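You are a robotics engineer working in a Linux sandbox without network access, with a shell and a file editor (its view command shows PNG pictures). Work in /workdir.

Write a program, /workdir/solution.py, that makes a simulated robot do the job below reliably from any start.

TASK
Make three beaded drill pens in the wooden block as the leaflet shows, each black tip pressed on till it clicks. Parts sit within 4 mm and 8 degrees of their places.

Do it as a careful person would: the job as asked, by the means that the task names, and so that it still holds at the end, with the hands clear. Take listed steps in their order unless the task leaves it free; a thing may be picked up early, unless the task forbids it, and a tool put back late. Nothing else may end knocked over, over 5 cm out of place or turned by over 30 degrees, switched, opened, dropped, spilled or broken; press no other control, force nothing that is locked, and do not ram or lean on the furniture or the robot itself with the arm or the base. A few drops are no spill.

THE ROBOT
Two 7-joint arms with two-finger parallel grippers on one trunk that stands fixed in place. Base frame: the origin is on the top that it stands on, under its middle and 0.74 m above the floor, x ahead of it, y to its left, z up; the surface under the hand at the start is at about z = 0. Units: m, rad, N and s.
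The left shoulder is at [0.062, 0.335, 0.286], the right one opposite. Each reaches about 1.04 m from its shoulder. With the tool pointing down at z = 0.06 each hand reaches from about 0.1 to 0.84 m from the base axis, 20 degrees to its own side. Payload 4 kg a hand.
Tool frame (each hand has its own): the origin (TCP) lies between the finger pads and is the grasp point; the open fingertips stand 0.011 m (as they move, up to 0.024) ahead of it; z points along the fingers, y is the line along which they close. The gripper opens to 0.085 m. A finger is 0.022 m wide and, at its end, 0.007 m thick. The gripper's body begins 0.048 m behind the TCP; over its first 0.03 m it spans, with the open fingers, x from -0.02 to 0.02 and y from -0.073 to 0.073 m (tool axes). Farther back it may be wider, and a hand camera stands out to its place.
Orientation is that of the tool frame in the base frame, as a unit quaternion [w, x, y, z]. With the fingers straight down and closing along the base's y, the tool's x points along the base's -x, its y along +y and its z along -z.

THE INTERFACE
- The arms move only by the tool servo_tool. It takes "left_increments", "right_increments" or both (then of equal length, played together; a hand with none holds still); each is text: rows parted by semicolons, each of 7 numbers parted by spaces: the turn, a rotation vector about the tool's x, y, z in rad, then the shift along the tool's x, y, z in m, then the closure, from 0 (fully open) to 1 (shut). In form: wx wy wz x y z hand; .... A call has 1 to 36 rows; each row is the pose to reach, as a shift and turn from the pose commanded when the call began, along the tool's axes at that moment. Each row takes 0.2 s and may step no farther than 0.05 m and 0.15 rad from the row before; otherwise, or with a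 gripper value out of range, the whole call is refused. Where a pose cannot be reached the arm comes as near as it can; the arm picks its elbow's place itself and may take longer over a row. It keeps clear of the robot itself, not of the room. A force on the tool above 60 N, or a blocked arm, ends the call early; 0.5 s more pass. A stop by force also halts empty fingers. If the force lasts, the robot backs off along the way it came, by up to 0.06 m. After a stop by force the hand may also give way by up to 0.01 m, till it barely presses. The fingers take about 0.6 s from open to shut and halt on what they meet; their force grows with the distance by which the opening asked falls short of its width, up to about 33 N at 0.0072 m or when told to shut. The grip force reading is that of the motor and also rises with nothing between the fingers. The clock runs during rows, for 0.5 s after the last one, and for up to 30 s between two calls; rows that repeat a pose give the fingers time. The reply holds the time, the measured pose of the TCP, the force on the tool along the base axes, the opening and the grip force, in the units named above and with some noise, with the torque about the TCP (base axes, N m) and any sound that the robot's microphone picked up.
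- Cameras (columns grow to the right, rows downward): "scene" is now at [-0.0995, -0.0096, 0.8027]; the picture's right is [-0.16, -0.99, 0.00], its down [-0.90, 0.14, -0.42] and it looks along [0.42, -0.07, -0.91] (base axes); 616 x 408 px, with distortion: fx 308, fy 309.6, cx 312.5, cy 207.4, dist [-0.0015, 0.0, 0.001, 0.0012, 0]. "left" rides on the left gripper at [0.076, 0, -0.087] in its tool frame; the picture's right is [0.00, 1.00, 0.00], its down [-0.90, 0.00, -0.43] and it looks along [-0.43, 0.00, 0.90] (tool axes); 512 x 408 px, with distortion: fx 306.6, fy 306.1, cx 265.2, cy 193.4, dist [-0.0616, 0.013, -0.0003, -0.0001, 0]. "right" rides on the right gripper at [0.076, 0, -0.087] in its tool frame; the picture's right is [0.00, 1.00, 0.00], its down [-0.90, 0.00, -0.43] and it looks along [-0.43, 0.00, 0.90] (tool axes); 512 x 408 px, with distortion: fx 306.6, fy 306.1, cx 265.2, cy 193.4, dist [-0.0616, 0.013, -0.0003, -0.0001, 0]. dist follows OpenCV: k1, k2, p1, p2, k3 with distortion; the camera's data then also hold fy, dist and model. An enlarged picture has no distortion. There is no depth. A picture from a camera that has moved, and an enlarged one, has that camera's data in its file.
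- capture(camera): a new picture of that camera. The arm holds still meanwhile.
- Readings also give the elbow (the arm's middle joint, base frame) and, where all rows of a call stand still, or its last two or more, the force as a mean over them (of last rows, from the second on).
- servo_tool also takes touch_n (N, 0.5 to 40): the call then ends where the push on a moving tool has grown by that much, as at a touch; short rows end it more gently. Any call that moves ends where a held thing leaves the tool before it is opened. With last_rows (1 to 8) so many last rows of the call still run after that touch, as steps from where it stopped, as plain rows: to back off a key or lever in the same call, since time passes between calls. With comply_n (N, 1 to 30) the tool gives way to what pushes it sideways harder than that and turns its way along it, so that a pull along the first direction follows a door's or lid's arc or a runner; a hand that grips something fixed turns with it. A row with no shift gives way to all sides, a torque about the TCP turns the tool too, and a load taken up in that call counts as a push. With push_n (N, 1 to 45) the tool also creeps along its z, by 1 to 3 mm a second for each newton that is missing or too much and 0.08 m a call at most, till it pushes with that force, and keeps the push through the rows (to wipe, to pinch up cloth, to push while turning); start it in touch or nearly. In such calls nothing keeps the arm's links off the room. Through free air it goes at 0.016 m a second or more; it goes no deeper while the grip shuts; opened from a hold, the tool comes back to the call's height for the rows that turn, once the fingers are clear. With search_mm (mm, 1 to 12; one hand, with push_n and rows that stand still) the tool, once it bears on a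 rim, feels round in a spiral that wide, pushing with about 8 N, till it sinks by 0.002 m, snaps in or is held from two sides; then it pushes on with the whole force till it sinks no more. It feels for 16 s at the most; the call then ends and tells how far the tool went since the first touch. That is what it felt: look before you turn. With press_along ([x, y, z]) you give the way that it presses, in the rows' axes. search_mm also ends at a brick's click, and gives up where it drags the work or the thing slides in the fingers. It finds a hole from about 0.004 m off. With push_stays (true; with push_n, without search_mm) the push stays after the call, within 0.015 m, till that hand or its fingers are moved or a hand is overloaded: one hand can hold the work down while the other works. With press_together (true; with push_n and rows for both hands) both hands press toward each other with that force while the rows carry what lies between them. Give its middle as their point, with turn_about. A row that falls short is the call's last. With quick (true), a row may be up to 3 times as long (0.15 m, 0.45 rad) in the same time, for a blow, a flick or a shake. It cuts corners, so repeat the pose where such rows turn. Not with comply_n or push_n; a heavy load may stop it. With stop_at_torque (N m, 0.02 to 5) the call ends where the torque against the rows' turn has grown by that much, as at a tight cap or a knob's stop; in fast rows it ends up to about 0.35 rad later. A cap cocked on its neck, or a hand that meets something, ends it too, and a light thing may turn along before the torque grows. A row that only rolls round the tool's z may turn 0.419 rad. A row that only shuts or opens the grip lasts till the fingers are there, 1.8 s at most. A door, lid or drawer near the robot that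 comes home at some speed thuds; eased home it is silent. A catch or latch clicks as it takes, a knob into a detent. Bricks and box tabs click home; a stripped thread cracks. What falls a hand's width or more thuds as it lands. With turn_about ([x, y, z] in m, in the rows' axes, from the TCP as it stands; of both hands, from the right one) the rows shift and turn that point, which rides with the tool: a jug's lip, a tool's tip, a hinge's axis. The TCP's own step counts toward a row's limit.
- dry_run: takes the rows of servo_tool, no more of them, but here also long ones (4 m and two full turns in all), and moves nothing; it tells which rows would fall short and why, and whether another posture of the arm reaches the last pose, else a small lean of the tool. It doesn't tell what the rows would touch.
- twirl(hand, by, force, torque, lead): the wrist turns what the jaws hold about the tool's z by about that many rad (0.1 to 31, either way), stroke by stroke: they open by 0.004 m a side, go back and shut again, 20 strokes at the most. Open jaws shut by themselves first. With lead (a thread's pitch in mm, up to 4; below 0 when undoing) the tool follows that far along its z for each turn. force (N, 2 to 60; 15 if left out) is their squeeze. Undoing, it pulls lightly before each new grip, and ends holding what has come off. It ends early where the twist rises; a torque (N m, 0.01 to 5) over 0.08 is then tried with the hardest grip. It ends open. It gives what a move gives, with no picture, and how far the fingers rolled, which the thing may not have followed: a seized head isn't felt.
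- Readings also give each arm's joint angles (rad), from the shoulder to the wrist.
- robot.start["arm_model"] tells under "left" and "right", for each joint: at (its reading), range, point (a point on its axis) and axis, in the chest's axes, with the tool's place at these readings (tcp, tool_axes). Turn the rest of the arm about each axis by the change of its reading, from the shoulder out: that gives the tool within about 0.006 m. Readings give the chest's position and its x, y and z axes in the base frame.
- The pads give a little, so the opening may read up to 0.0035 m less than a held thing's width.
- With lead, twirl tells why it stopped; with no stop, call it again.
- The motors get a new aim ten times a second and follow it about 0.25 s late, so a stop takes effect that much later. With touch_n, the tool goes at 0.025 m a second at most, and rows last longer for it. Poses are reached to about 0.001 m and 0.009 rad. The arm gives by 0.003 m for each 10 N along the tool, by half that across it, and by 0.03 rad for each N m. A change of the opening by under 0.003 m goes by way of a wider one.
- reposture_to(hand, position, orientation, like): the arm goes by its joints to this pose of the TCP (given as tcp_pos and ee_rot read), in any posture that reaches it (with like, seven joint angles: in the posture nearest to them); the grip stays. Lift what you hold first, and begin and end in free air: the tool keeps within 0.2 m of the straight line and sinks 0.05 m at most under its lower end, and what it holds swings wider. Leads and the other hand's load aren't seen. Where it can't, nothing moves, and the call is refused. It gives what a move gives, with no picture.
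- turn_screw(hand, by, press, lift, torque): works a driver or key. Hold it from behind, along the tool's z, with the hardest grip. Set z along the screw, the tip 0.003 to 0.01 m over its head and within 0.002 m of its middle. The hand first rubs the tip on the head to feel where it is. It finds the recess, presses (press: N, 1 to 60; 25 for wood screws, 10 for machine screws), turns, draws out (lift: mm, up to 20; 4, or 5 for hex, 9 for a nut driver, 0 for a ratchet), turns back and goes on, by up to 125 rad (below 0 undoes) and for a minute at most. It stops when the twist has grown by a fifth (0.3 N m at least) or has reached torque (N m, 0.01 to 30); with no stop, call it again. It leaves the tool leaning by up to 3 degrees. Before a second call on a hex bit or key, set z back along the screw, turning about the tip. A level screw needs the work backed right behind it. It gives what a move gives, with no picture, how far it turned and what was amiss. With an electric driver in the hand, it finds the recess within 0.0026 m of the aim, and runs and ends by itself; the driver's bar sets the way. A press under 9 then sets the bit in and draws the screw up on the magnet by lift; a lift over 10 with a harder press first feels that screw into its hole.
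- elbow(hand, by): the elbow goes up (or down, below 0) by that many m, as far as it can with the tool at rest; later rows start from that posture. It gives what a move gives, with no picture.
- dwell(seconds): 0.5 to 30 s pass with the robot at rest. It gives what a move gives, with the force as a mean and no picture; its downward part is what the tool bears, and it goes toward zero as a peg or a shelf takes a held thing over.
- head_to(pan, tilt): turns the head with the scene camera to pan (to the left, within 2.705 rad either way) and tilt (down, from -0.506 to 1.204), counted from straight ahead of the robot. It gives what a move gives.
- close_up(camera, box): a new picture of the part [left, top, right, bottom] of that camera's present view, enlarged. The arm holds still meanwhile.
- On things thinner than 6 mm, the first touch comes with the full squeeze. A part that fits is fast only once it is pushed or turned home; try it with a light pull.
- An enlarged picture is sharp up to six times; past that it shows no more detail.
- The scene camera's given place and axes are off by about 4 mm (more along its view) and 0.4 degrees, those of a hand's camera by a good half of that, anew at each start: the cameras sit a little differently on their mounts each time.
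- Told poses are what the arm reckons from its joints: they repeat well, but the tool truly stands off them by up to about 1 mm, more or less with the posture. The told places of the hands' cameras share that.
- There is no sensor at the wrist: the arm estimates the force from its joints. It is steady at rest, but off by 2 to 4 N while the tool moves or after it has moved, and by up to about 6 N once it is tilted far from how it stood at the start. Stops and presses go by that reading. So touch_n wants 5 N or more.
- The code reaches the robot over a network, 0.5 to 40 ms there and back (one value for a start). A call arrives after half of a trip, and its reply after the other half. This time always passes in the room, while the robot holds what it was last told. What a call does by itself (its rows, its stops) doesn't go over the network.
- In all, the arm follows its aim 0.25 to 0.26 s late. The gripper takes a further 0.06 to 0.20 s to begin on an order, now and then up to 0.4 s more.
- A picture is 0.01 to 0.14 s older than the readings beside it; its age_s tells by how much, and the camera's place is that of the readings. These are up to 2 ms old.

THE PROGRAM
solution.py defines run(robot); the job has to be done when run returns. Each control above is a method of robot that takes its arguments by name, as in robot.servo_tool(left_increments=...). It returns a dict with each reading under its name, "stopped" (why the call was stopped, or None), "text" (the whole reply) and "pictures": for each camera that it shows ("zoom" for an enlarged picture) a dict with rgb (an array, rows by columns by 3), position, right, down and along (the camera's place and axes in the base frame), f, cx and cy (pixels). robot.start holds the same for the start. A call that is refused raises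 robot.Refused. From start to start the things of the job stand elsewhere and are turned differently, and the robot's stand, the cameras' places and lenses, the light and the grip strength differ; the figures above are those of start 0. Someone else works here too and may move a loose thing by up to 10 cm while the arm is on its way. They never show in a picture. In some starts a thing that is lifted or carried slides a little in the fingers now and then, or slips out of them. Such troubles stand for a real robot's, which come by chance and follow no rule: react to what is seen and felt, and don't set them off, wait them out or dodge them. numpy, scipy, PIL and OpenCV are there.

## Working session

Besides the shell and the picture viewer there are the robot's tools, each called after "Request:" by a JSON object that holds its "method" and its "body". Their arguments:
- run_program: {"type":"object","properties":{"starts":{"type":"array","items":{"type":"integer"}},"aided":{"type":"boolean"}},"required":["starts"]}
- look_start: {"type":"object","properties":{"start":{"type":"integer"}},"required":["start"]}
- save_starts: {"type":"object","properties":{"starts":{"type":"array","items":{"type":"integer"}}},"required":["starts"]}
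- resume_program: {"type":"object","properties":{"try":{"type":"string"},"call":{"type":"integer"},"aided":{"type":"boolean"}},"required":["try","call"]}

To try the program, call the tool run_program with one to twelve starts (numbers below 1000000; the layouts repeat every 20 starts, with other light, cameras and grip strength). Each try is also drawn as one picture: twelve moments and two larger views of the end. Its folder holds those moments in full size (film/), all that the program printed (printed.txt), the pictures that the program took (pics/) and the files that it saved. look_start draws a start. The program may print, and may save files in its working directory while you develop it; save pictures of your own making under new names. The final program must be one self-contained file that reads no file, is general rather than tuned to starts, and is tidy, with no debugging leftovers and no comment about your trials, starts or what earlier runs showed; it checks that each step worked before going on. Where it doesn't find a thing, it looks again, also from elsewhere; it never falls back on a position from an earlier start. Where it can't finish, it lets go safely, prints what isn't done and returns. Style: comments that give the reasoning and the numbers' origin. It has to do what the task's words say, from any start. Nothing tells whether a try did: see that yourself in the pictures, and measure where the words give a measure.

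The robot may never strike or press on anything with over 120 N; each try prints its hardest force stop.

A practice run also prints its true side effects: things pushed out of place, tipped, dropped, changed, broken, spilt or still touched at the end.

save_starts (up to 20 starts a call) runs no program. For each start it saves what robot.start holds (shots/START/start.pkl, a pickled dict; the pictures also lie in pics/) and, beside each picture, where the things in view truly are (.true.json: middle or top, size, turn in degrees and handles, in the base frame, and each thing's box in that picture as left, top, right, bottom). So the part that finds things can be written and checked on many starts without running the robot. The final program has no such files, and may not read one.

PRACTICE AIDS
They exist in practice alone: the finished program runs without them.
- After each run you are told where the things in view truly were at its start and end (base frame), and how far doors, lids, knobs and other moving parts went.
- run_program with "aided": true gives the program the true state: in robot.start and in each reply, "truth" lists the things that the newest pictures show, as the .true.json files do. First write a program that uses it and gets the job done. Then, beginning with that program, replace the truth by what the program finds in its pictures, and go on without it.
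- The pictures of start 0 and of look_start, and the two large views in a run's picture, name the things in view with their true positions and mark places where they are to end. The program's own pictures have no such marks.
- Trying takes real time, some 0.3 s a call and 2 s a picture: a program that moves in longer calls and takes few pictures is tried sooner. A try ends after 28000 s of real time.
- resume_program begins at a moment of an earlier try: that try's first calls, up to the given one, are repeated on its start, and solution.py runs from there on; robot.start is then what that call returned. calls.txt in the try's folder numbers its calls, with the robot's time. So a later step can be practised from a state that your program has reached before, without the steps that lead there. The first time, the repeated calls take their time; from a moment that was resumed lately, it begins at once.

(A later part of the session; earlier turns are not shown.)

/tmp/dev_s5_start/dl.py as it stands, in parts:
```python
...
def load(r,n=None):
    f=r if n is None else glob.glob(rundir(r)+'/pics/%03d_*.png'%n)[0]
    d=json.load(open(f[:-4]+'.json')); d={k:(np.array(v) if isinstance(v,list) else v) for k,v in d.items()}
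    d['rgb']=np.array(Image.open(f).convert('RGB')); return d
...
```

View /workdir/runs/016_start22/film.png

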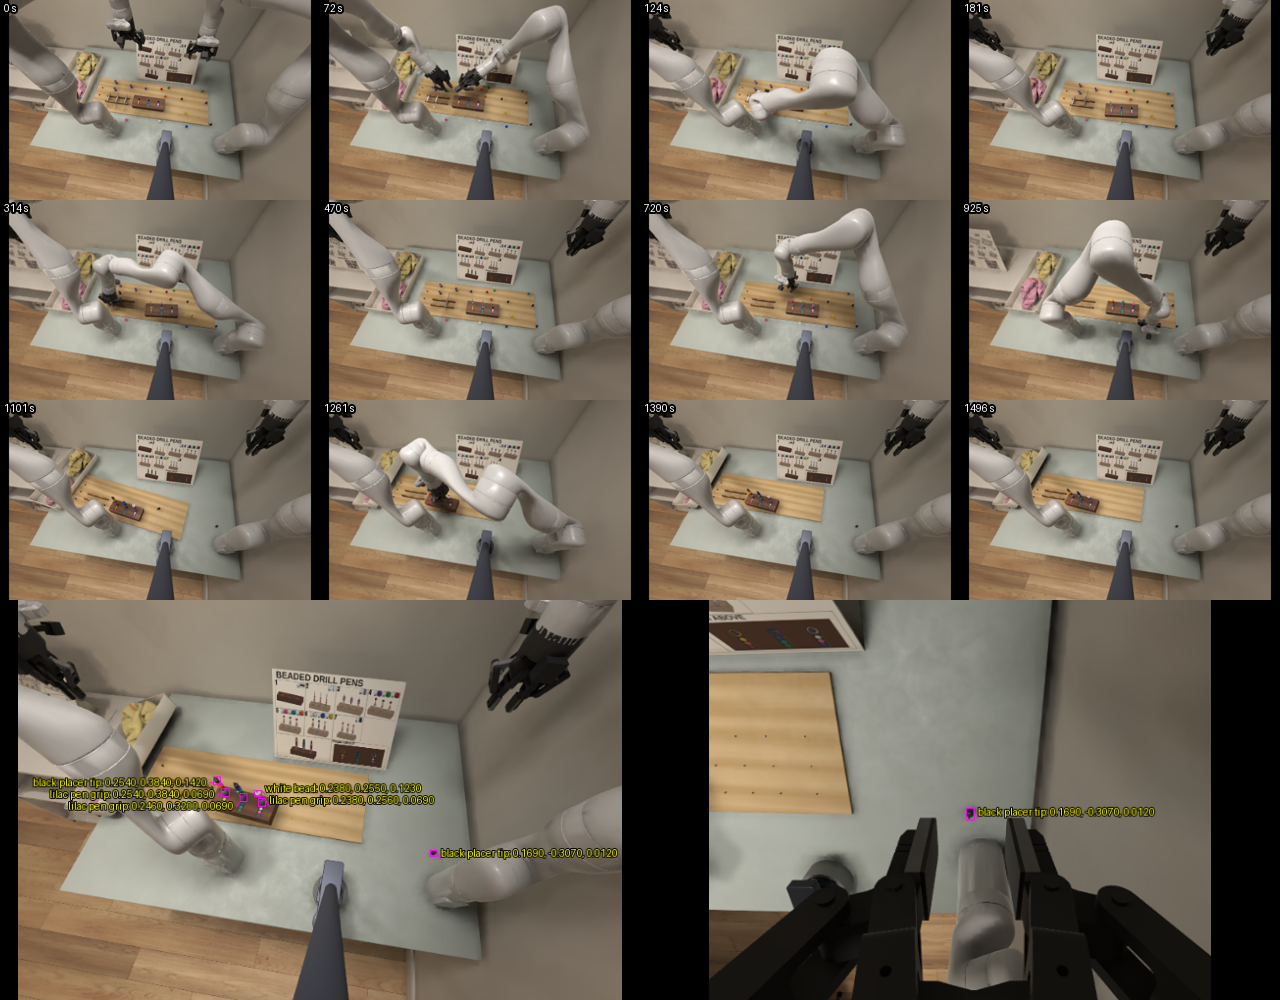

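```bash
cd /workdir && awk '$1>930 && $1<1275' runs/016_start22/trace.txt | cut -c1-250; ls runs/016_start22/film; grep -n "" runs/016_start22/calls.txt | sed -n 715,785p | cut -c1-150
```

```text
 933.8 carry tilt 1 
 933.8    fit#100 measure_hold tall n=1 score 0.78 mm [ 0.4  0.5 -0.6] deg [ 0. -0. -0.]
 933.8    fit#101 measure_pen other n=1 score 0.54 mm [-0.9  0.9 -0. ] deg [ 0.2 -0.   0. ]
 940.2 lower short 0.7 
 943.3    fit#102 look_on_pen tall n=1 score 0.77 mm [-0.4 -0.1 -0.9] deg [0.  0.1 0.7]
 943.3 look_on_pen rise -0.9 yaw 0.7 
 943.3 add ===== pen 1 blue True (call 669) 
 943.3 plan_for whi[131, 325, 16]:0.40 -> right cost 4.7 tilt 30 w16  
 949.7    call 670 reposture_to l {} stop: None z 360.0 F [ 2.1  1.1 -1.9] w 24.1
 957.0    fit#103 inspect tall n=2 score 0.10 mm [ 9.1 -1.9  0. ] deg [-0.  -0.   4.2]
 957.0    fit#104 inspect tall n=7 score 0.12 mm [ 6.9 -8.9 -4.2] deg [24.1  0.6  0. ]
 957.0    fit#105 inspect tall n=12 score 0.21 mm [ 2.9 -3.5  9.1] deg [13.6 18.2 -0.3]
 957.0 notice bla[310,-116,21]:0.58 bla[307,-283,21]:0.57 bla[169,-308,12]:0.42 
 957.0 inspect False whi[131, 325, 16]:0.40 
 963.8    fit#106 survey board n=1 score 0.74 mm [-0.  -0.1 -0. ] deg [-0.  0.  0.]
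 963.8    fit#107 survey block n=1 score 0.78 mm [-0.  0. -0.] deg [-0.  0. -0.]
 963.8 notice bla[307,-283,21]:0.59 bla[310,-117,21]:0.54 bla[169,-308,12]:0.44 whi[138,53,7]:0.38 [7s cpu]
 963.8 plan_for whi[138, 53, 7]:0.38 -> right cost 5.1 tilt 0 w16  
 980.5    fit#108 inspect tall n=2 score 0.65 mm [ 0.8  1.7 -0. ] deg [0.  0.  5.3]
 980.5 inspect True whi[139, 54, 7]:1.00 
 980.5 reach_for right cost 5.0 tilt 0 w16  [12s cpu]
 985.8 grasp w 16.3 N 26 
 990.9 carry tilt 1 
 990.9    fit#109 measure_hold tall n=1 score 0.66 mm [-0.7  1.6  0.6] deg [ 0.1 -0.2 -1.2]
 990.9    fit#110 measure_pen other n=1 score 0.61 mm [0.7 2.1 0.2] deg [ 0.2 -0.1 -0. ]
 997.2 lower short 1.0 
1001.5    fit#111 look_on_pen tall n=1 score 0.72 mm [0.2 0.3 1. ] deg [-0.   0.   2.2]
1001.5 look_on_pen rise 1.0 yaw 2.2 
1001.5 add ===== pen 2 white True (call 711) [12s cpu]
1001.5 plan_for bla[307, -283, 21]:0.59 -> right cost 3.0 tilt 15 w14  
1008.6    fit#112 inspect tip n=8 score 0.76 mm [-0.1  0.2  0. ] deg [-0.   0.   0.1]
1008.6 inspect True bla[307, -283, 21]:1.00 
1008.6 reach_for right cost 3.0 tilt 15 w14  
1015.1 grasp w 13.6 N 27 
1022.1 carry tilt 15 
1022.1    fit#113 measure_hold tip n=1 score 0.69 mm [ 0.6  1.3 -0.3] deg [ 0.4 -0.1  1.4]
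1022.1    fit#114 measure_pen other n=1 score 0.56 mm [ 1.2  1.3 -0.3] deg [-0.3 -0.   0. ]
1027.4    call 733 servo_tool r {'touch_n': 8} stop: None z 164.6 F [-1.9 -1.8  8.2] w 13.6
1027.4 lower short 4.0 
1029.5    call 736 servo_tool r {} stop: None z 161.0 F [-2.5 -1.8  5.9] w 13.6 heard: snap
1029.5 press True F [-2.5 -1.8  5.9] z 161.0 
1033.6    fit#115 look_on_pen tip n=1 score 0.77 mm [0.1 0.  0.8] deg [-0.   0.2 -0.9]
1033.6 look_on_pen rise 0.8 yaw -0.9 
1033.6 add ===== pen 0 black True (call 740) 
1033.6 plan_for bla[310, -117, 21]:0.54 -> left cost 2.3 tilt 0 w14  
1046.2    fit#116 inspect tip n=8 score 0.58 mm [-1.4  1.5  0. ] deg [-0.  -0.  -9.7]
1046.2    fit#117 inspect tip n=48 score 0.34 mm [0.5 0.4 2.8] deg [ 5.5 -1.4  0.2]
1046.2    fit#118 inspect tip n=48 score 0.56 mm [ 2.2 -0.3  2.4] deg [ -9.   55.5 -16.2]
1046.2    fit#119 inspect tip n=48 score 0.39 mm [-0.6 -2.4 -0.8] deg [-19.  -51.7  19.5]
1046.2 inspect True bla[309, -115, 21]:1.00 
1046.2 reach_for left cost 2.0 tilt 0 w14  [3s cpu]
1054.9 grasp w 13.6 N 24 
1059.7    call 754 servo_tool l {} stop: stopped in row 13 (left hand): the held thing left the tool; the commanded pose is now the measured one z 188.1 F [ 0.7  0.3 -1. ] w 5.4 heard: thud
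1059.7 !! TROUBLE in carry - the left arm didn't arrive: stopped in row 13 (left hand): the held thing left the tool; the commanded pose is now the measured one (call 754)
1067.0    fit#120 survey board n=1 score 0.05 mm [-0.9 -1.9  0. ] deg [ 0.  -0.  -0.5]
1067.0    fit#121 survey block n=1 score 0.06 mm [-1.6 -1.9  0. ] deg [-0.  -0.  -0.1]
1067.0    fit#122 find_block block n=8 score 0.47 mm [-1.6  1.2  0. ] deg [-0.   0.   1.4]
1067.0    fit#123 survey block n=1 score 0.71 mm [-0.9 -0.3  0. ] deg [0.  0.  0.1]
1067.0 notice bla[253,-11,23]L:0.56 bla[169,-308,12]:0.50 [3s cpu]
1067.0 plan_for bla[169, -308, 12]:0.50 -> None [4s cpu]
1067.0 plan_for bla[253, -11, 23]L:0.56 -> right cost 2.6 tilt 5 w14  
1083.5    fit#124 inspect tip n=8 score 0.38 mm [ 0.8 -0.3  0. ] deg [ 0.   0.  -2.1]
1083.5    fit#125 inspect tip n=48 score 0.18 mm [ 0.7 -1.2  1.4] deg [ 8.8 -1.2 -2.6]
1083.5    fit#126 inspect tip n=48 score 0.64 mm [1.2 0.9 0. ] deg [-26.5  43.7 -12.4]
1083.5    fit#127 inspect tip n=48 score 0.43 mm [ 1.  -1.   0.6] deg [  6.5 -19.6  -0.7]
1083.5 inspect True bla[253, -10, 23]L:1.00 slope 70 
1083.5 reach_for right cost 2.4 tilt 5 w14  [6s cpu]
1091.5 grasp w 13.6 N 24 
1095.2    call 781 servo_tool r {} stop: stopped in row 8 (right hand): the held thing left the tool; the commanded pose is now the measured one z 190.0 F [ 1.5 -0.4  0.9] w 5.1 heard: thud
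1095.2 !! TROUBLE in carry - the right arm didn't arrive: stopped in row 8 (right hand): the held thing left the tool; the commanded pose is now the measured one (call 781)
1101.5    fit#128 survey board n=1 score 0.03 mm [-4.5 -1.5  0. ] deg [0.  0.  1.4]
1101.5    fit#129 survey block n=1 score 0.22 mm [-14.2  -2.4  -0. ] deg [-0.   0.  -0.7]
1101.5    fit#130 find_block block n=8 score 0.54 mm [9.8 0.4 0. ] deg [-0.  -0.   7.8]
1101.5    fit#131 survey block n=1 score 0.72 mm [-0.8 -1.3  0. ] deg [0.  0.  0.3]
1101.5 notice bla[169,-308,12]:0.47 bla[228,76,21]L:0.39 [2s cpu]
1101.5 plan_for bla[169, -308, 12]:0.47 -> None [3s cpu]
1101.5 plan_for bla[228, 76, 21]L:0.39 -> right cost 3.7 tilt 13 w14 LAY 
1116.6    fit#132 inspect tip n=8 score 0.22 mm [ 4.3 -2.3 -0. ] deg [ 0. -0. -4.]
1116.6    fit#133 inspect tip n=48 score 0.47 mm [-1.9  3.3  1.3] deg [-25.1   2.1  -6. ]
1116.6    fit#134 inspect tip n=48 score 0.55 mm [-1.5  1.7  4.2] deg [ 5.8 16.2 -3. ]
1116.6    fit#135 inspect tip n=48 score 0.33 mm [-1.  -3.5 -1.5] deg [ -9.2 -15.4  -2.4]
1116.6 inspect True bla[227, 80, 23]L:1.00 slope 50 
1116.6 reach_for right cost 2.3 tilt 0 w14 LAY [6s cpu]
1125.5 grasp w 13.6 N 27 
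1129.2    call 808 reposture_to r {} stop: stopped (right hand): the held thing left the tool; the commanded pose is now the measured one z 73.9 F [ 0.3 -0.2 -0.1] w 4.8
1129.2 !! TROUBLE in carry - the right arm didn't arrive: stopped (right hand): the held thing left the tool; the commanded pose is now the measured one (call 808)
1136.3    fit#136 survey board n=1 score 0.02 mm [-4.4  2.5 -0. ] deg [-0.  -0.   0.4]
1136.3    fit#137 survey block n=1 score 0.75 mm [ 4.6 -9.5  0. ] deg [-0.  -0.   0.3]
1136.3 notice bla[169,-308,12]:0.46 bla[235,65,16]L:0.40 [4s cpu]
1136.3 plan_for bla[169, -308, 12]:0.46 -> None [7s cpu]
1136.3 plan_for bla[235, 65, 16]L:0.40 -> right cost 3.8 tilt 2 w14 LAY [10s cpu]
1165.0    fit#138 inspect tip n=8 score 0.23 mm [ 3.4 -5.3  0. ] deg [-0.  -0.  -0.6]
1165.0    fit#139 inspect tip n=48 score 0.41 mm [-0.5 -0.9  0.3] deg [43.5  2.3 -2.5]
1165.0    fit#140 inspect tip n=48 score 0.74 mm [-1.6 -1.9 -0.9] deg [-51.8  41.   33.6]
1165.0 inspect True bla[235, 66, 21]L:1.00 slope 29 
1176.1    fit#141 inspect tip n=8 score 0.43 mm [-0.6 -2.2 -0. ] deg [0.  0.  2.9]
1176.1    fit#142 inspect tip n=48 score 0.49 mm [-0.6 -2.2  0.4] deg [-52.4   3.4 -19.2]
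1176.1    fit#143 inspect tip n=48 score 0.70 mm [ 0.4 -1.4 -1.5] deg [35.7 -4.9 12.9]
1176.1 inspect True bla[233, 65, 20]L:1.00 slope 27 
1176.1 reach_for right cost 5.1 tilt 27 w14 LAY [23s cpu]
1184.8 grasp w 13.6 N 24 
1190.7 carry tilt 0 
1190.7    fit#144 measure_hold tip n=1 score 0.66 mm [ 0.4 -0.   0.1] deg [ 0.8 -2.7  3.8]
1196.0    call 849 servo_tool r {'touch_n': 8} stop: None z 41.4 F [-0.5  0.6  6.1] w 13.6
1196.0 lower short 4.3 
1199.8 plan_for bla[169, -308, 12]:0.46 -> None [3s cpu]
1199.8 plan_for bla[317, 101, 16]L:0.50 -> right cost 7.9 tilt 45 w14 LAY 
1211.3    fit#145 inspect tip n=8 score 0.13 mm [6.9 8.5 0. ] deg [ 0.   0.  -2.9]
1211.3    fit#146 inspect tip n=48 score 0.76 mm [-0.8  8.9  0.5] deg [15.8 -1.9 24.8]
1211.3 inspect True bla[313, 110, 16]L:1.00 slope 2 
1211.3 reach_for right cost 8.7 tilt 44 w14 LAY [5s cpu]
1218.4 grasp w 13.6 N 22 
1227.6    call 865 reposture_to r {} stop: None z 139.7 F [ 2.  -2.   0.9] w 13.6
1230.9 carry tilt 45 
1230.9    fit#147 measure_hold tip n=1 score 0.71 mm [0.7 1.3 0.3] deg [-0.2 -0.1 -3.7]
1235.6 lower short 8.1 
1239.0 plan_for bla[317, 101, 21]:0.50 -> right cost 3.1 tilt 15 w14  [2s cpu]
1245.6    fit#148 inspect tip n=8 score 0.77 mm [-1.2 -0.2  0. ] deg [ 0.  -0.   4.7]
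1245.6 inspect True bla[316, 101, 21]:1.00 
1245.6 reach_for right cost 2.5 tilt 0 w14  [3s cpu]
1254.5 grasp w 13.6 N 24 
1261.0 carry tilt 0 
1261.0    fit#149 measure_hold tip n=1 score 0.70 mm [-0.3  0.5 -0.5] deg [ 0.1 -0.3  0.3]
1261.0    fit#150 measure_pen other n=1 score 0.10 mm [-0.7  5.4 -0.1] deg [-0.1  0.1 -0. ]
1261.0 !! TROUBLE in put_on_pen - the pen isn't where it was (call 896)
1264.0    call 897 reposture_to r {} stop: None z 67.7 F [-0.2 -0.7  1.5] w 13.6
1266.1 carry tilt 0 
1266.1    fit#151 measure_hold tip n=1 score 0.73 mm [-0.   0.2 -0.2] deg [-0.4  0.2 -1. ]
1271.4 lower short 1.5 
00_0s.png
01_72s.png
02_124s.png
03_181s.png
04_314s.png
05_470s.png
06_720s.png
07_925s.png
08_1101s.png
09_1261s.png
10_1390s.png
11_1496s.png
715:715 1008.6 s servo_tool
716:716 1008.6 s close_up
717:717 1010.3 s servo_tool
718:718 1012.6 s servo_tool
719:719 1013.4 s servo_tool
720:720 1014.2 s servo_tool
721:721 1015.1 s servo_tool
722:722 1016.5 s servo_tool
723:723 1020.0 s servo_tool
724:724 1020.7 s servo_tool
725:725 1021.4 s servo_tool
726:726 1022.1 s servo_tool
727:727 1022.1 s close_up
728:728 1022.3 s close_up
729:729 1023.3 s servo_tool
730:730 1024.0 s servo_tool
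731:731 1024.8 s servo_tool
732:732 1025.5 s servo_tool
733:733 1027.4 s servo_tool
734:734 1028.1 s servo_tool
735:735 1028.8 s servo_tool
736:736 1029.5 s servo_tool
737:737 1031.4 s servo_tool
738:738 1032.9 s servo_tool
739:739 1033.6 s servo_tool
740:740 1033.6 s close_up
741:741 1038.5 s servo_tool
742:742 1044.1 s servo_tool
743:743 1044.8 s servo_tool
744:744 1045.5 s servo_tool
745:745 1046.2 s servo_tool
746:746 1046.2 s close_up
747:747 1049.5 s servo_tool
748:748 1051.8 s servo_tool
749:749 1052.5 s servo_tool
750:750 1053.3 s servo_tool
751:751 1054.0 s servo_tool
752:752 1054.9 s servo_tool
753:753 1056.4 s servo_tool
754:754 1059.7 s servo_tool
755:755 1060.6 s servo_tool
756:756 1062.1 s servo_tool
757:757 1062.8 s servo_tool
758:758 1067.0 s servo_tool
759:759 1067.0 s capture
760:760 1067.0 s close_up
761:761 1067.0 s close_up
762:762 1067.0 s close_up
763:763 1067.0 s close_up
764:764 1067.1 s close_up
765:765 1067.1 s close_up
766:766 1067.1 s close_up
767:767 1067.1 s close_up
768:768 1067.1 s close_up
769:769 1081.2 s servo_tool
770:770 1081.9 s servo_tool
771:771 1082.8 s servo_tool
772:772 1083.5 s servo_tool
773:773 1083.5 s close_up
774:774 1086.1 s servo_tool
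775:775 1088.5 s servo_tool
776:776 1089.2 s servo_tool
777:777 1089.9 s servo_tool
778:778 1090.6 s servo_tool
779:779 1091.5 s servo_tool
780:780 1093.0 s servo_tool
781:781 1095.2 s servo_tool
782:782 1096.2 s servo_tool
783:783 1097.7 s servo_tool
784:784 1098.4 s servo_tool
785:785 1101.5 s servo_tool
```

```bash
cd /workdir && cat dev/mont.py; python dev/mont.py 016_start22 3 640 'f112*' 'f116*' 'f118*' 'f120*' 'f122*' 'f126*'; ls runs/016_start22/pics | tail -130 | head -60
```

```text
import sys,glob
from PIL import Image, ImageDraw
def mont(files,cols=3,w=512,out='/tmp/a.png'):
    ims=[Image.open(f).convert('RGB') for f in files]
    h=int(w*0.8)
    W=Image.new('RGB',(w*cols,h*((len(ims)+cols-1)//cols)))
    for i,(im,f) in enumerate(zip(ims,files)):
        s=min(w/im.width,h/im.height); im=im.resize((int(im.width*s),int(im.height*s)),Image.LANCZOS)
        ImageDraw.Draw(im).text((3,3),f.split('/')[-1][:-4],fill=(255,0,0))
        W.paste(im,((i%cols)*w,(i//cols)*h))
    W.save(out)
if __name__=='__main__':
    run=sorted(glob.glob('/workdir/runs/%s*'%sys.argv[1]))[-1]
    cols=int(sys.argv[2]); w=int(sys.argv[3])
    fs=[]
    for a in sys.argv[4:]:
        if a=='all': fs+=sorted(glob.glob(run+'/pics/*.png'))[3:]
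        elif '-' in a and a[0].isdigit():
            lo,hi=map(int,a.split('-')); fs+=[f for f in sorted(glob.glob(run+'/pics/*.png'),key=lambda f:int(f.split('/')[-1].split('_')[0])) if lo<=int(f.split('/')[-1].split('_')[0])<=hi]
        elif a.isdigit(): fs+=sorted(glob.glob(run+'/pics/%03d_*.png'%int(a)))
        else: fs+=sorted(glob.glob(run+'/'+a))
    mont(fs,cols,w)
733_zoom.json
733_zoom.png
734_zoom.json
734_zoom.png
738_zoom.json
738_zoom.png
748_zoom.json
748_zoom.png
749_zoom.json
749_zoom.png
758_zoom.json
758_zoom.png
763_zoom.json
763_zoom.png
775_zoom.json
775_zoom.png
776_zoom.json
776_zoom.png
788_zoom.json
788_zoom.png
794_zoom.json
794_zoom.png
807_scene.json
807_scene.png
808_zoom.json
808_zoom.png
809_zoom.json
809_zoom.png
810_zoom.json
810_zoom.png
811_zoom.json
811_zoom.png
812_zoom.json
812_zoom.png
813_zoom.json
813_zoom.png
814_zoom.json
814_zoom.png
815_zoom.json
815_zoom.png
816_zoom.json
816_zoom.png
821_zoom.json
821_zoom.png
834_scene.json
834_scene.png
835_zoom.json
835_zoom.png
836_zoom.json
836_zoom.png
837_zoom.json
837_zoom.png
838_zoom.json
838_zoom.png
839_zoom.json
839_zoom.png
840_zoom.json
840_zoom.png
841_zoom.json
841_zoom.png
```

View /tmp/a.png

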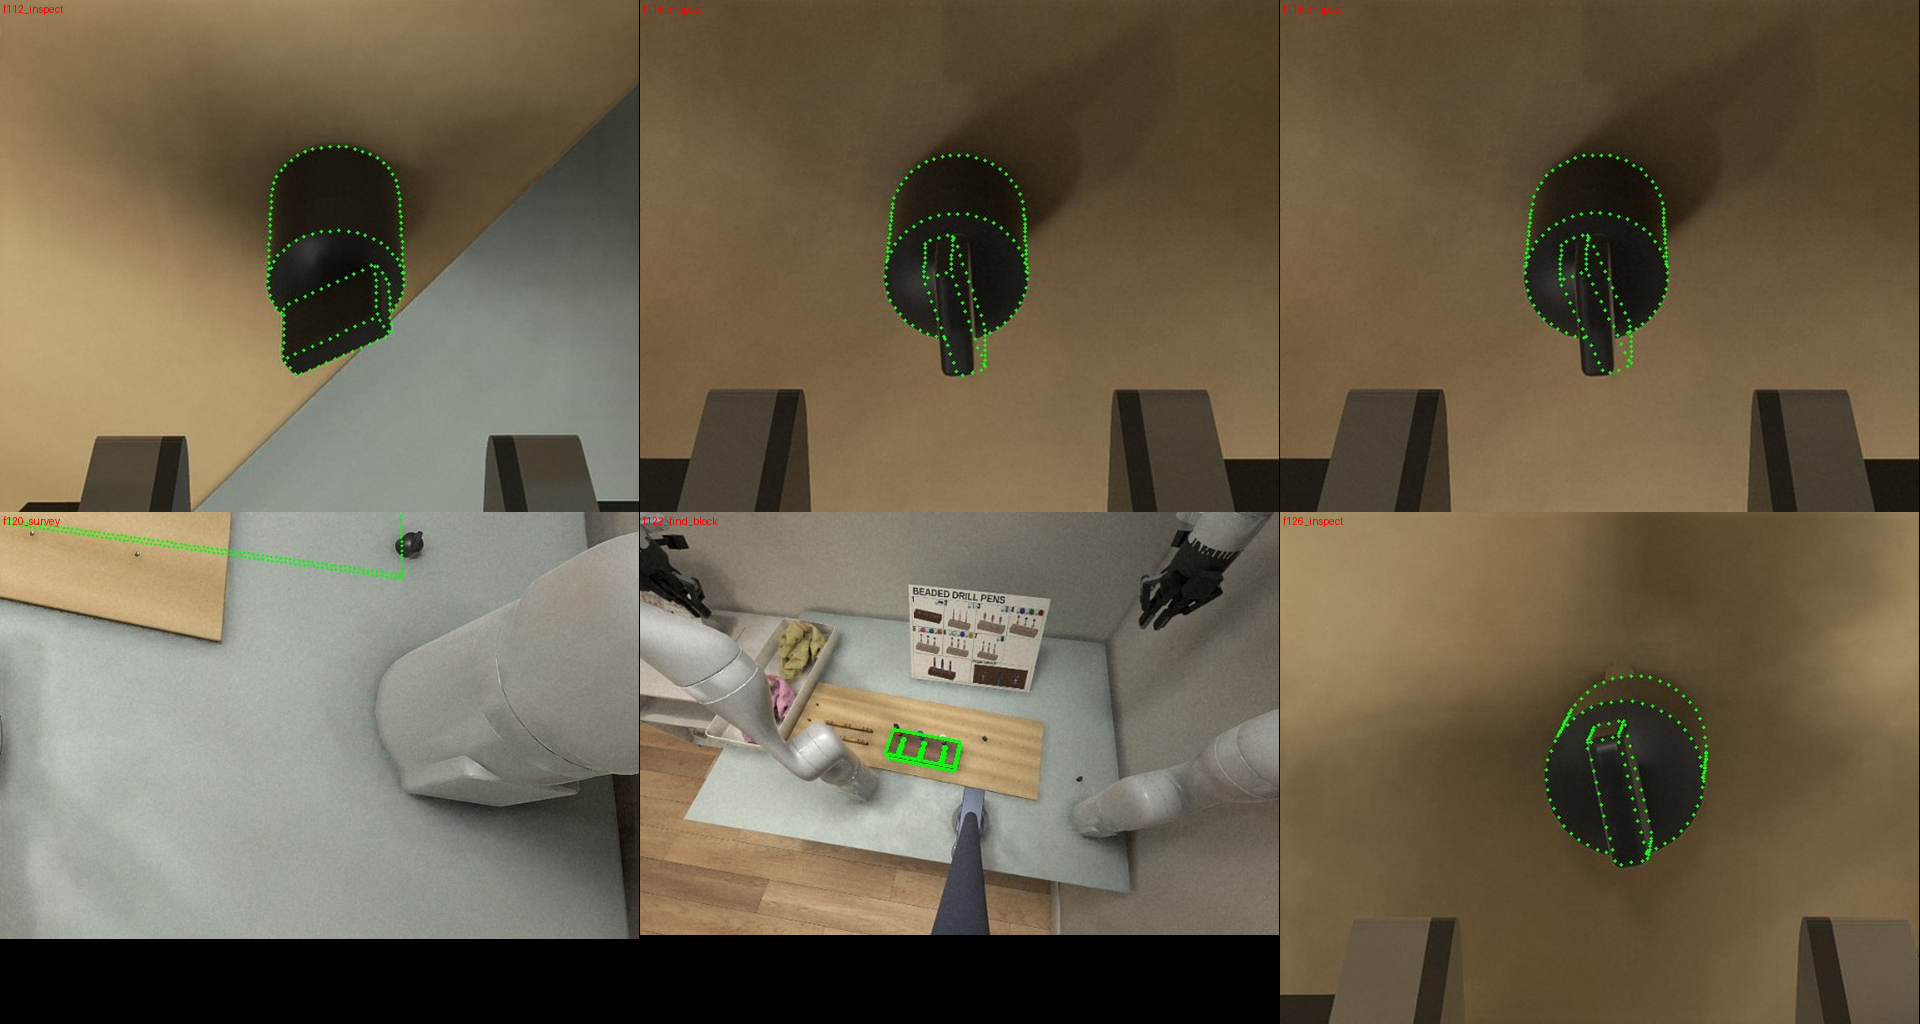

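```bash
cd /workdir && cat dev/lg.py; cat dev/off.py; python - <<'E'
import json,glob
for f in sorted(glob.glob('shots/2/*.true.json')+glob.glob('shots/2/pics/*.true.json')):
    d=json.load(open(f)); print(f)
    print([ (t['name'],t.get('middle')) for t in (d if isinstance(d,list) else d.get('things',[])) if 'tip' in t['name']])
E
head -20 runs/016_start22/trace.txt | cut -c1-700
```

```text
# helpers for logs that experiment runs saved
import pickle,glob,json,time,sys
for f in sorted(glob.glob('/workdir/dev/p[0-8]*.py')): exec(open(f).read())
from PIL import Image
np.set_printoptions(precision=3, suppress=True, linewidth=170)
def log(r): return pickle.load(open((glob.glob(f'/workdir/runs/{r}/log.pkl') or sorted(glob.glob(f'/workdir/runs/{r}*/log.pkl')))[-1],'rb'))
def sheet(ims,cols=3,w=512,out='/tmp/a.png',tags=None):
    h=max(int(w*im.shape[0]/im.shape[1]) for im in ims); rows=-(-len(ims)//cols); W=np.zeros((rows*h,cols*w,3),np.uint8)
    for i,im in enumerate(ims):
        if im.ndim==2: im=np.dstack([im]*3)
        im=cv2.resize(np.ascontiguousarray(im).astype(np.uint8),(w,int(w*im.shape[0]/im.shape[1])),interpolation=cv2.INTER_AREA if w<im.shape[1] else cv2.INTER_CUBIC)
        if tags: cv2.putText(im,str(tags[i]),(3,13),0,0.45,(255,0,0),1)
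        W[i//cols*h:i//cols*h+im.shape[0],i%cols*w:i%cols*w+w]=im
    Image.fromarray(W).save(out)
def overlay(view,items,cover=(),im=None,col=(0,255,0)):
    im=view.rgb.copy() if im is None else im
    for m,f in items:
        p,_,w=m.seen(f,view,cover)
        for u in view.project(p): cv2.circle(im,(int(round(u[0])),int(round(u[1]))),1,col,-1)
    return im
STARTS=(1,2,3,4,5,7,8,12,13,18)
CAL=pickle.load(open('/workdir/dev/cal.pkl','rb'))
def fits_of(run): return {f['n']:f for f in pickle.load(open(glob.glob(f'/workdir/runs/{run}/fits.pkl')[0],'rb'))}
def view_of(f):
    told,frame,focal,centre,dist=f['cam']
    v=View(dict(rgb=cv2.imdecode(f['png'],1),right=told[:3,0],down=told[:3,1],along=told[:3,2],position=told[:3,3],f=focal[0],fy=focal[1],cx=centre[0],cy=centre[1],dist=dist)); v.frame=frame; return v
# offline stand-in for the robot, to exercise the planner on the true layouts
exec(open('/workdir/dev/lg.py').read())
class Fake:
    Refused=KeyError
    def __init__(s,n): s.start=pickle.load(open(f'/workdir/shots/{n}/start.pkl','rb'))
def setq(arms,h,T):
    r=dict(arms.reply); r[h+'_tcp_pos']=T[:3,3]; r[h+'_ee_rot']=Rotation.from_matrix(T[:3,:3]).as_quat()[[3,0,1,2]]; r[h+'_joint angles']=inverse(h,T)[0]; arms.reply=r
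def truth_parts(things):
    out=[]
    for t in things:
        c=t['name'].split()[0]
        if c not in SHAPE_OF or 'tilt' not in t: continue
        if c=='silver': R=frame_along(-X,Z) if t['tilt']>45 else np.eye(3)
        elif t['tilt'] in (0,180): R=turn(Z,np.radians(t['yaw']+90*(c=='black')))
        else:
            a=np.radians(min(t['tilt'],180-t['tilt'])); R=frame_along(np.sin(a)*(Y if c=='lilac' and a<1.4 else X)+np.cos(a)*Z,Z)@turn(Z,SHAPE_OF[c].period/2)
        out.append(Part(c,pose(t['centre'],R)))
    return out
def world(n):
    things=json.load(open(f'/workdir/shots/{n}/pics/000_scene.true.json'))['things']
    b=things[0]['centre']; F=pose([b[0]+0.029,b[1]-0.280,0])
    arms=Arms(Fake(n)); fb=find_block(View(arms.reply['pictures']['scene']),BENCH_MODEL); fl=find_leaflet(View(arms.reply['pictures']['scene']),fb.frame)
    if gap(fb.frame,F)[0]>0.012 or fl.score<0.4: print('!! bench',fb.score,(fb.frame-F)[:3,3],fl.score)
    arms.bench=Bench(F,F,F@np.linalg.inv(fb.frame)@fl.frame,truth_parts(things))
    for c,f in pickle.load(open('/workdir/dev/odd.pkl','rb')).get(n,[]):
        arms.bench.loose=[p for p in arms.bench.loose if gap(p.frame,f)[0]>0.01]+[Part(c,f)]
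    arms.rest_poses={h:shifted(REST[h],F[1,3]*Y) for h in HANDS}
    for h in HANDS: setq(arms,h,arms.rest_poses[h])
    return arms
shots/2/pics/000_left.true.json
[('black placer tip', None)]
shots/2/pics/000_right.true.json
[('black placer tip', None)]
shots/2/pics/000_scene.true.json
[('black placer tip', None)]
   0.0    fit#1 find_block bench n=8 score 0.55 mm [-0.8  4.  -0. ] deg [0.  0.  4.2]
   0.0    fit#2 find_leaflet other n=8 score 0.49 mm [-3.9 -4.9  0. ] deg [-0.  -0.1 -0.3]
  12.0 camera_correction 0.74 [ 1.3 -0.5 -3.7] 
  12.0 camera_correction 0.75 [ 0.   0.7 -1.5] 
  18.0 look_at right [245.2 148.1  49. ] 
  18.0    fit#3 measure_bench bench n=9 score 0.63 mm [ 8.  -2.8 -0.2] deg [0.  0.  0.4]
  22.3    fit#4 survey bench n=1 score 0.69 mm [-6.   4.2 -4.2] deg [-0.   0.6 -0.3]
  22.3 notice lil[328,404,26]:0.76 lil[388,417,26]:0.73 lil[368,297,26]:0.69 bla[320,-239,21]:0.57 bla[325,-72,21]:0.53 red[383,78,16]:0.53 bla[175,-270,12]:0.49 sil[237,425,34]L:0.46 sil[236,305,34]L:0.43 sil[236,365,34]L:0.43 pur[371,191,16]:0.43 tea[409,-216,15]:0.42 gre[402,27,16]:0.42 ora[330,43,15]:0.41 whi[151,57,9]L:0.41 blu[139,-118,7]:0.41 pin[126,271,6]:0.41 yel[226,-106,16]:0.38 [18s cpu]
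  22.3 plan_for sil[236, 305, 34]L:0.43 -> right cost 5.2 tilt 28 w3  
  50.4    fit#5 inspect barrel n=1 score 0.58 mm [-0.  -1.2 -0.1] deg [-0. -0. -0.]
  50.4    fit#6 inspect barrel n=1 score 0.36 mm [ 3.  -1.2 -0.2] deg [ 0.  -0.  -0.1]
  50.4 inspect True sil[236, 304, 34]L:1.00 slope 0 
  50.4 reach_for right cost 4.5 tilt 28 w3  
  55.6 grasp w 2.7 N 29 
  65.1    call 34 reposture_to r {} stop: None z 330.1 F [ 1.2 -1.  -0.3] w 2.7
  69.1 carry tilt 70 
  74.2 look_at left [265.  210.4  76.6] 
  74.2    fit#7 measure_hold barrel n=1 score 0.51 mm [ 1.2  0.4 -2.1] deg [ 0. -0.  0.]
  74.2    fit#8 measure_pen block n=1 score 0.56 mm [-0.8  0.7 -0.4] deg [0. 0. 0.]
  81.3 lower short 0.9 
```

```bash
cd /workdir && awk '$1>80 && $1<480' runs/016_start22/trace.txt | cut -c1-210
```

```text
  81.3 lower short 0.9 
  84.8    fit#9 look_on_pen barrel n=1 score 0.59 mm [-0.2 -0.   0.1] deg [-0.1  0.1  0. ]
  84.8 look_on_pen rise 0.1 yaw 0.0 
  88.0 add ===== pen 0 silver True (call 54) 
  88.0 plan_for sil[236, 365, 34]L:0.43 -> right cost 1.5 tilt 10 w3 LAY [5s cpu]
  99.6    fit#10 inspect barrel n=1 score 0.53 mm [ 0.2 -1.1 -0.1] deg [-0.  -0.   0.1]
  99.6    fit#11 inspect barrel n=1 score 0.32 mm [ 0.2 -1.1  0.1] deg [-0.  0. -0.]
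  99.6 inspect True sil[236, 364, 34]L:1.00 slope 0 
  99.6 reach_for right cost 1.3 tilt 10 w3 LAY [5s cpu]
 106.2 grasp w 2.7 N 29 
 111.0 carry tilt 10 
 111.0 look_at None [286.2 304.9  63.7] 
 116.2 lower short 1.0 
 119.6 plan_for sil[236, 305, 34]L:0.50 -> right cost 4.5 tilt 28 w3  
 123.7    call 79 reposture_to r {} stop: None z 90.6 F [ 0.7 -0.5  0.7] w 9.9
 127.0    fit#12 inspect barrel n=1 score 0.53 mm [ 1.  -0.2 -0.2] deg [ 0. -0. -0.]
 127.0    fit#13 inspect barrel n=1 score 0.29 mm [ 0.  -0.   0.1] deg [-0. -0.  0.]
 127.0 inspect True sil[237, 305, 34]L:1.00 slope 0 
 127.0 reach_for right cost 4.5 tilt 28 w3  
 133.6 grasp w 2.7 N 28 
 143.2    call 93 reposture_to r {} stop: None z 329.8 F [ 1.8  0.  -0.5] w 2.7
 146.8 carry tilt 70 
 152.7 look_at left [264.8 144.9  76.9] 
 152.7    fit#14 measure_hold barrel n=1 score 0.51 mm [ 0.4  0.2 -0.9] deg [ 0.   0.8 -0. ]
 152.7    fit#15 measure_pen block n=1 score 0.04 mm [ 0.5 -0.6  0. ] deg [0. 0. 0.]
 152.7 !! TROUBLE in put_on_pen - the pen isn't where it was (call 103)
 166.7 carry tilt 22 
 166.7 look_at None [219.9 305.   64.1] 
 171.8 lower short 2.1 
 180.8    fit#16 survey board n=1 score 0.59 mm [-19.2  -5.7   0. ] deg [-0.  -0.   0.6]
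 180.8    fit#17 survey block n=1 score 0.05 mm [-6.7  3.2 -0. ] deg [-0.   0.  -0.7]
 180.8    fit#18 find_block block n=8 score 0.58 mm [4.9 6.1 0. ] deg [0.  0.  0.9]
 180.8    fit#19 survey block n=1 score 0.80 mm [-1.1 -0.6 -0. ] deg [0.  0.  0.1]
 180.8 notice lil[307,364,26]:0.74 lil[348,257,26]:0.69 lil[366,378,26]:0.67 bla[309,-113,21]:0.57 bla[310,-282,12]:0.56 red[365,39,16]:0.47 ora[313,3,15]:0.45 sil[279,313,16]L:0.45 pur[351,152,16]:0.43 gre[384
 180.8 plan_for sil[279, 313, 16]L:0.45 -> right cost 3.0 tilt 3 w3 LAY [3s cpu]
 217.6    fit#20 inspect barrel n=1 score 0.32 mm [ 1.7  2.7 -0.1] deg [ 0.   0.  -0.1]
 217.6    fit#21 inspect barrel n=24 score 0.54 mm [  1.7   3.5 -39.5] deg [-15.5  -2.1  -0. ]
 217.6    fit#22 inspect barrel n=24 score 0.50 mm [  1.5   2.  -46.3] deg [-15.2  -5.4   4.4]
 217.6    fit#23 inspect barrel n=24 score 0.53 mm [  1.1   3.9 -37.8] deg [-15.6   8.5  -0. ]
 217.6 inspect True sil[257, 304, 16]L:1.00 slope -5 
 222.0    fit#24 inspect barrel n=1 score 0.30 mm [ 1.4  5.3 -0.1] deg [-0.   0.  -0.3]
 222.0    fit#25 inspect barrel n=24 score 0.46 mm [  0.4  -1.5 -17.1] deg [16.7 -2.5  0. ]
 222.0    fit#26 inspect barrel n=24 score 0.42 mm [  0.5  -0.8 -19.6] deg [16.6 -4.7  0. ]
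 222.0    fit#27 inspect barrel n=24 score 0.44 mm [ -0.   -0.8 -16.9] deg [0.  7.1 0. ]
 222.0 inspect True sil[259, 305, 16]L:1.00 slope -6 
 222.0 reach_for right cost 4.0 tilt 2 w3 LAY [6s cpu]
 229.7 grasp w 2.4 N 28 
 234.2 carry tilt 5 
 234.2 look_at None [198.6 299.2  64.1] 
 239.6 lower short 1.0 
 243.0 plan_for sil[249, 300, 34]L:0.50 -> right cost 3.8 tilt 10 w3  
 251.0    fit#28 inspect barrel n=1 score 0.30 mm [ 9.1  2.5 -0. ] deg [ 0.  -0.   0.4]
 251.0    fit#29 inspect barrel n=1 score 0.54 mm [12.9  2.8 -0.1] deg [-0.  -0.   0.6]
 251.0 inspect True sil[262, 302, 34]L:1.00 slope 0 
 251.0 reach_for right cost 3.2 tilt 10 w3  
 257.9 grasp w 2.7 N 28 
 269.5 carry tilt 80 
 276.7    call 173 reposture_to l {} stop: None z 220.3 F [-0.5  1.1 -2.1] w 29.6
 279.7 look_at left [226.4  53.8  76.7] 
 279.7    fit#30 measure_hold barrel n=1 score 0.57 mm [-0.2 -0.  -0.1] deg [-0. -0. -0.]
 279.7    fit#31 measure_pen block n=1 score 0.72 mm [-0.1  0.7 -0.7] deg [ 0. -0. -0.]
 286.7 lower short 1.5 
 290.2    fit#32 look_on_pen barrel n=1 score 0.66 mm [ 0.2  0.4 -0.2] deg [ 0.1 -0.1 -0. ]
 290.2 look_on_pen rise -0.2 yaw 0.0 
 296.6 add ===== pen 1 silver True (call 189) [72s cpu]
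 296.6 plan_for sil[222, 393, 16]L:0.38 -> right cost 8.0 tilt 17 w3 LAY [5s cpu]
 308.2    call 191 reposture_to r {} stop: None z 180.1 F [-0.4 -0.2 -0.5] w 11.9
 311.6    fit#33 inspect barrel n=1 score 0.07 mm [-9.6  5.6  0. ] deg [ 0.  -0.   0.5]
 311.6    fit#34 inspect barrel n=1 score 0.01 mm [-1.9 -1.2  0. ] deg [-0.   0.   0.1]
 311.6    fit#35 inspect barrel n=24 score 0.36 mm [-0.4 -0.7 -3. ] deg [-28.4   2.7   0. ]
 311.6    fit#36 inspect barrel n=24 score 0.39 mm [-0.2  1.9  2.1] deg [-24.4   8.6   0.3]
 311.6    fit#37 inspect barrel n=24 score 0.46 mm [-2.2 -3.  -0.3] deg [-14.5  -0.5  -0. ]
 311.6 inspect True sil[217, 384, 25]L:1.00 slope -14 
 311.6 reach_for right cost 5.2 tilt 17 w3 LAY [6s cpu]
 319.5 grasp w 2.4 N 28 
 321.9 !! TROUBLE in carry - the right arm finds no free way (call 204)
 325.1 carry tilt 27 
 325.1 look_at None [265.  360.5  63.7] 
 330.4 lower short 1.8 
 339.0    fit#38 survey board n=1 score 0.60 mm [-0.1 -7.5 -0. ] deg [-0.  -0.   0.1]
 339.0    fit#39 survey block n=1 score 0.81 mm [-0.1 -1.2  0. ] deg [0.  0.  0.1]
 339.0 notice lil[306,363,26]:0.74 lil[366,377,26]:0.73 lil[348,256,26]:0.71 bla[311,-284,12]:0.60 bla[309,-114,21]:0.57 red[365,38,16]:0.51 ora[312,2,15]:0.48 pur[351,151,16]:0.46 tea[395,-255,15]:0.44 bla[169
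 339.0 plan_for sil[215, 356, 34]L:0.36 -> right cost 2.6 tilt 14 w3 LAY [7s cpu]
 377.1    fit#40 inspect barrel n=1 score 0.56 mm [ 0.4  5.3 -0.2] deg [0.  0.  2.4]
 377.1    fit#41 inspect barrel n=1 score 0.27 mm [ 2.2  6.5 -0.1] deg [0.  0.  1.6]
 377.1 inspect True sil[215, 357, 34]L:1.00 slope 0 
 377.1 reach_for right cost 2.0 tilt 14 w3 LAY [8s cpu]
 384.2 grasp w 2.7 N 28 
 392.3 carry tilt 11 
 392.3 look_at None [199.  291.8  64. ] 
 397.5 lower short 0.6 
 400.9 plan_for sil[249, 292, 34]L:0.50 -> right cost 3.4 tilt 11 w3  
 405.8    fit#42 inspect barrel n=1 score 0.32 mm [ 5.7  0.8 -0.1] deg [ 0.  -0.   0.5]
 405.8    fit#43 inspect barrel n=1 score 0.42 mm [-2.2  1.  -0. ] deg [0.  0.  0.7]
 405.8 inspect True sil[247, 293, 34]L:1.00 slope 0 
 405.8 reach_for right cost 3.6 tilt 10 w3  
 413.0 grasp w 2.7 N 28 
 427.0    call 264 reposture_to r {} stop: None z 220.0 F [2.8 0.9 0.4] w 2.7
 429.3 carry tilt 79 
 438.3 look_at left [232.5 -12.6  76.7] 
 438.3    fit#44 measure_hold barrel n=1 score 0.55 mm [-1.4  0.5 -0.4] deg [ 0.1  3.9 -0. ]
 438.3    fit#45 measure_pen block n=1 score 0.21 mm [ 3.9 -2.6  0.2] deg [-0.   0.  -0.2]
 438.3 !! TROUBLE in put_on_pen - the pen isn't where it was (call 273)
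 456.2 carry tilt 6 
 456.2 look_at None [198.6 291.2  63.4] 
 461.4 lower short 0.4 
 470.2    fit#46 survey board n=1 score 0.60 mm [ 0.5 -3.9 -0. ] deg [-0. -0.  0.]
 470.2    fit#47 survey block n=1 score 0.78 mm [10.5 -5.9 -0. ] deg [-0.   0.  -4.8]
 470.2 notice lil[306,360,26]:0.75 lil[366,374,26]:0.73 lil[348,254,26]:0.71 bla[310,-117,21]:0.59 bla[312,-286,12]:0.59 sil[249,291,34]L:0.52 red[366,36,16]:0.49 pur[352,148,16]:0.45 ora[313,-1,15]:0.44 blu[14
 470.2 plan_for sil[249, 291, 34]L:0.52 -> right cost 4.0 tilt 15 w3  
```

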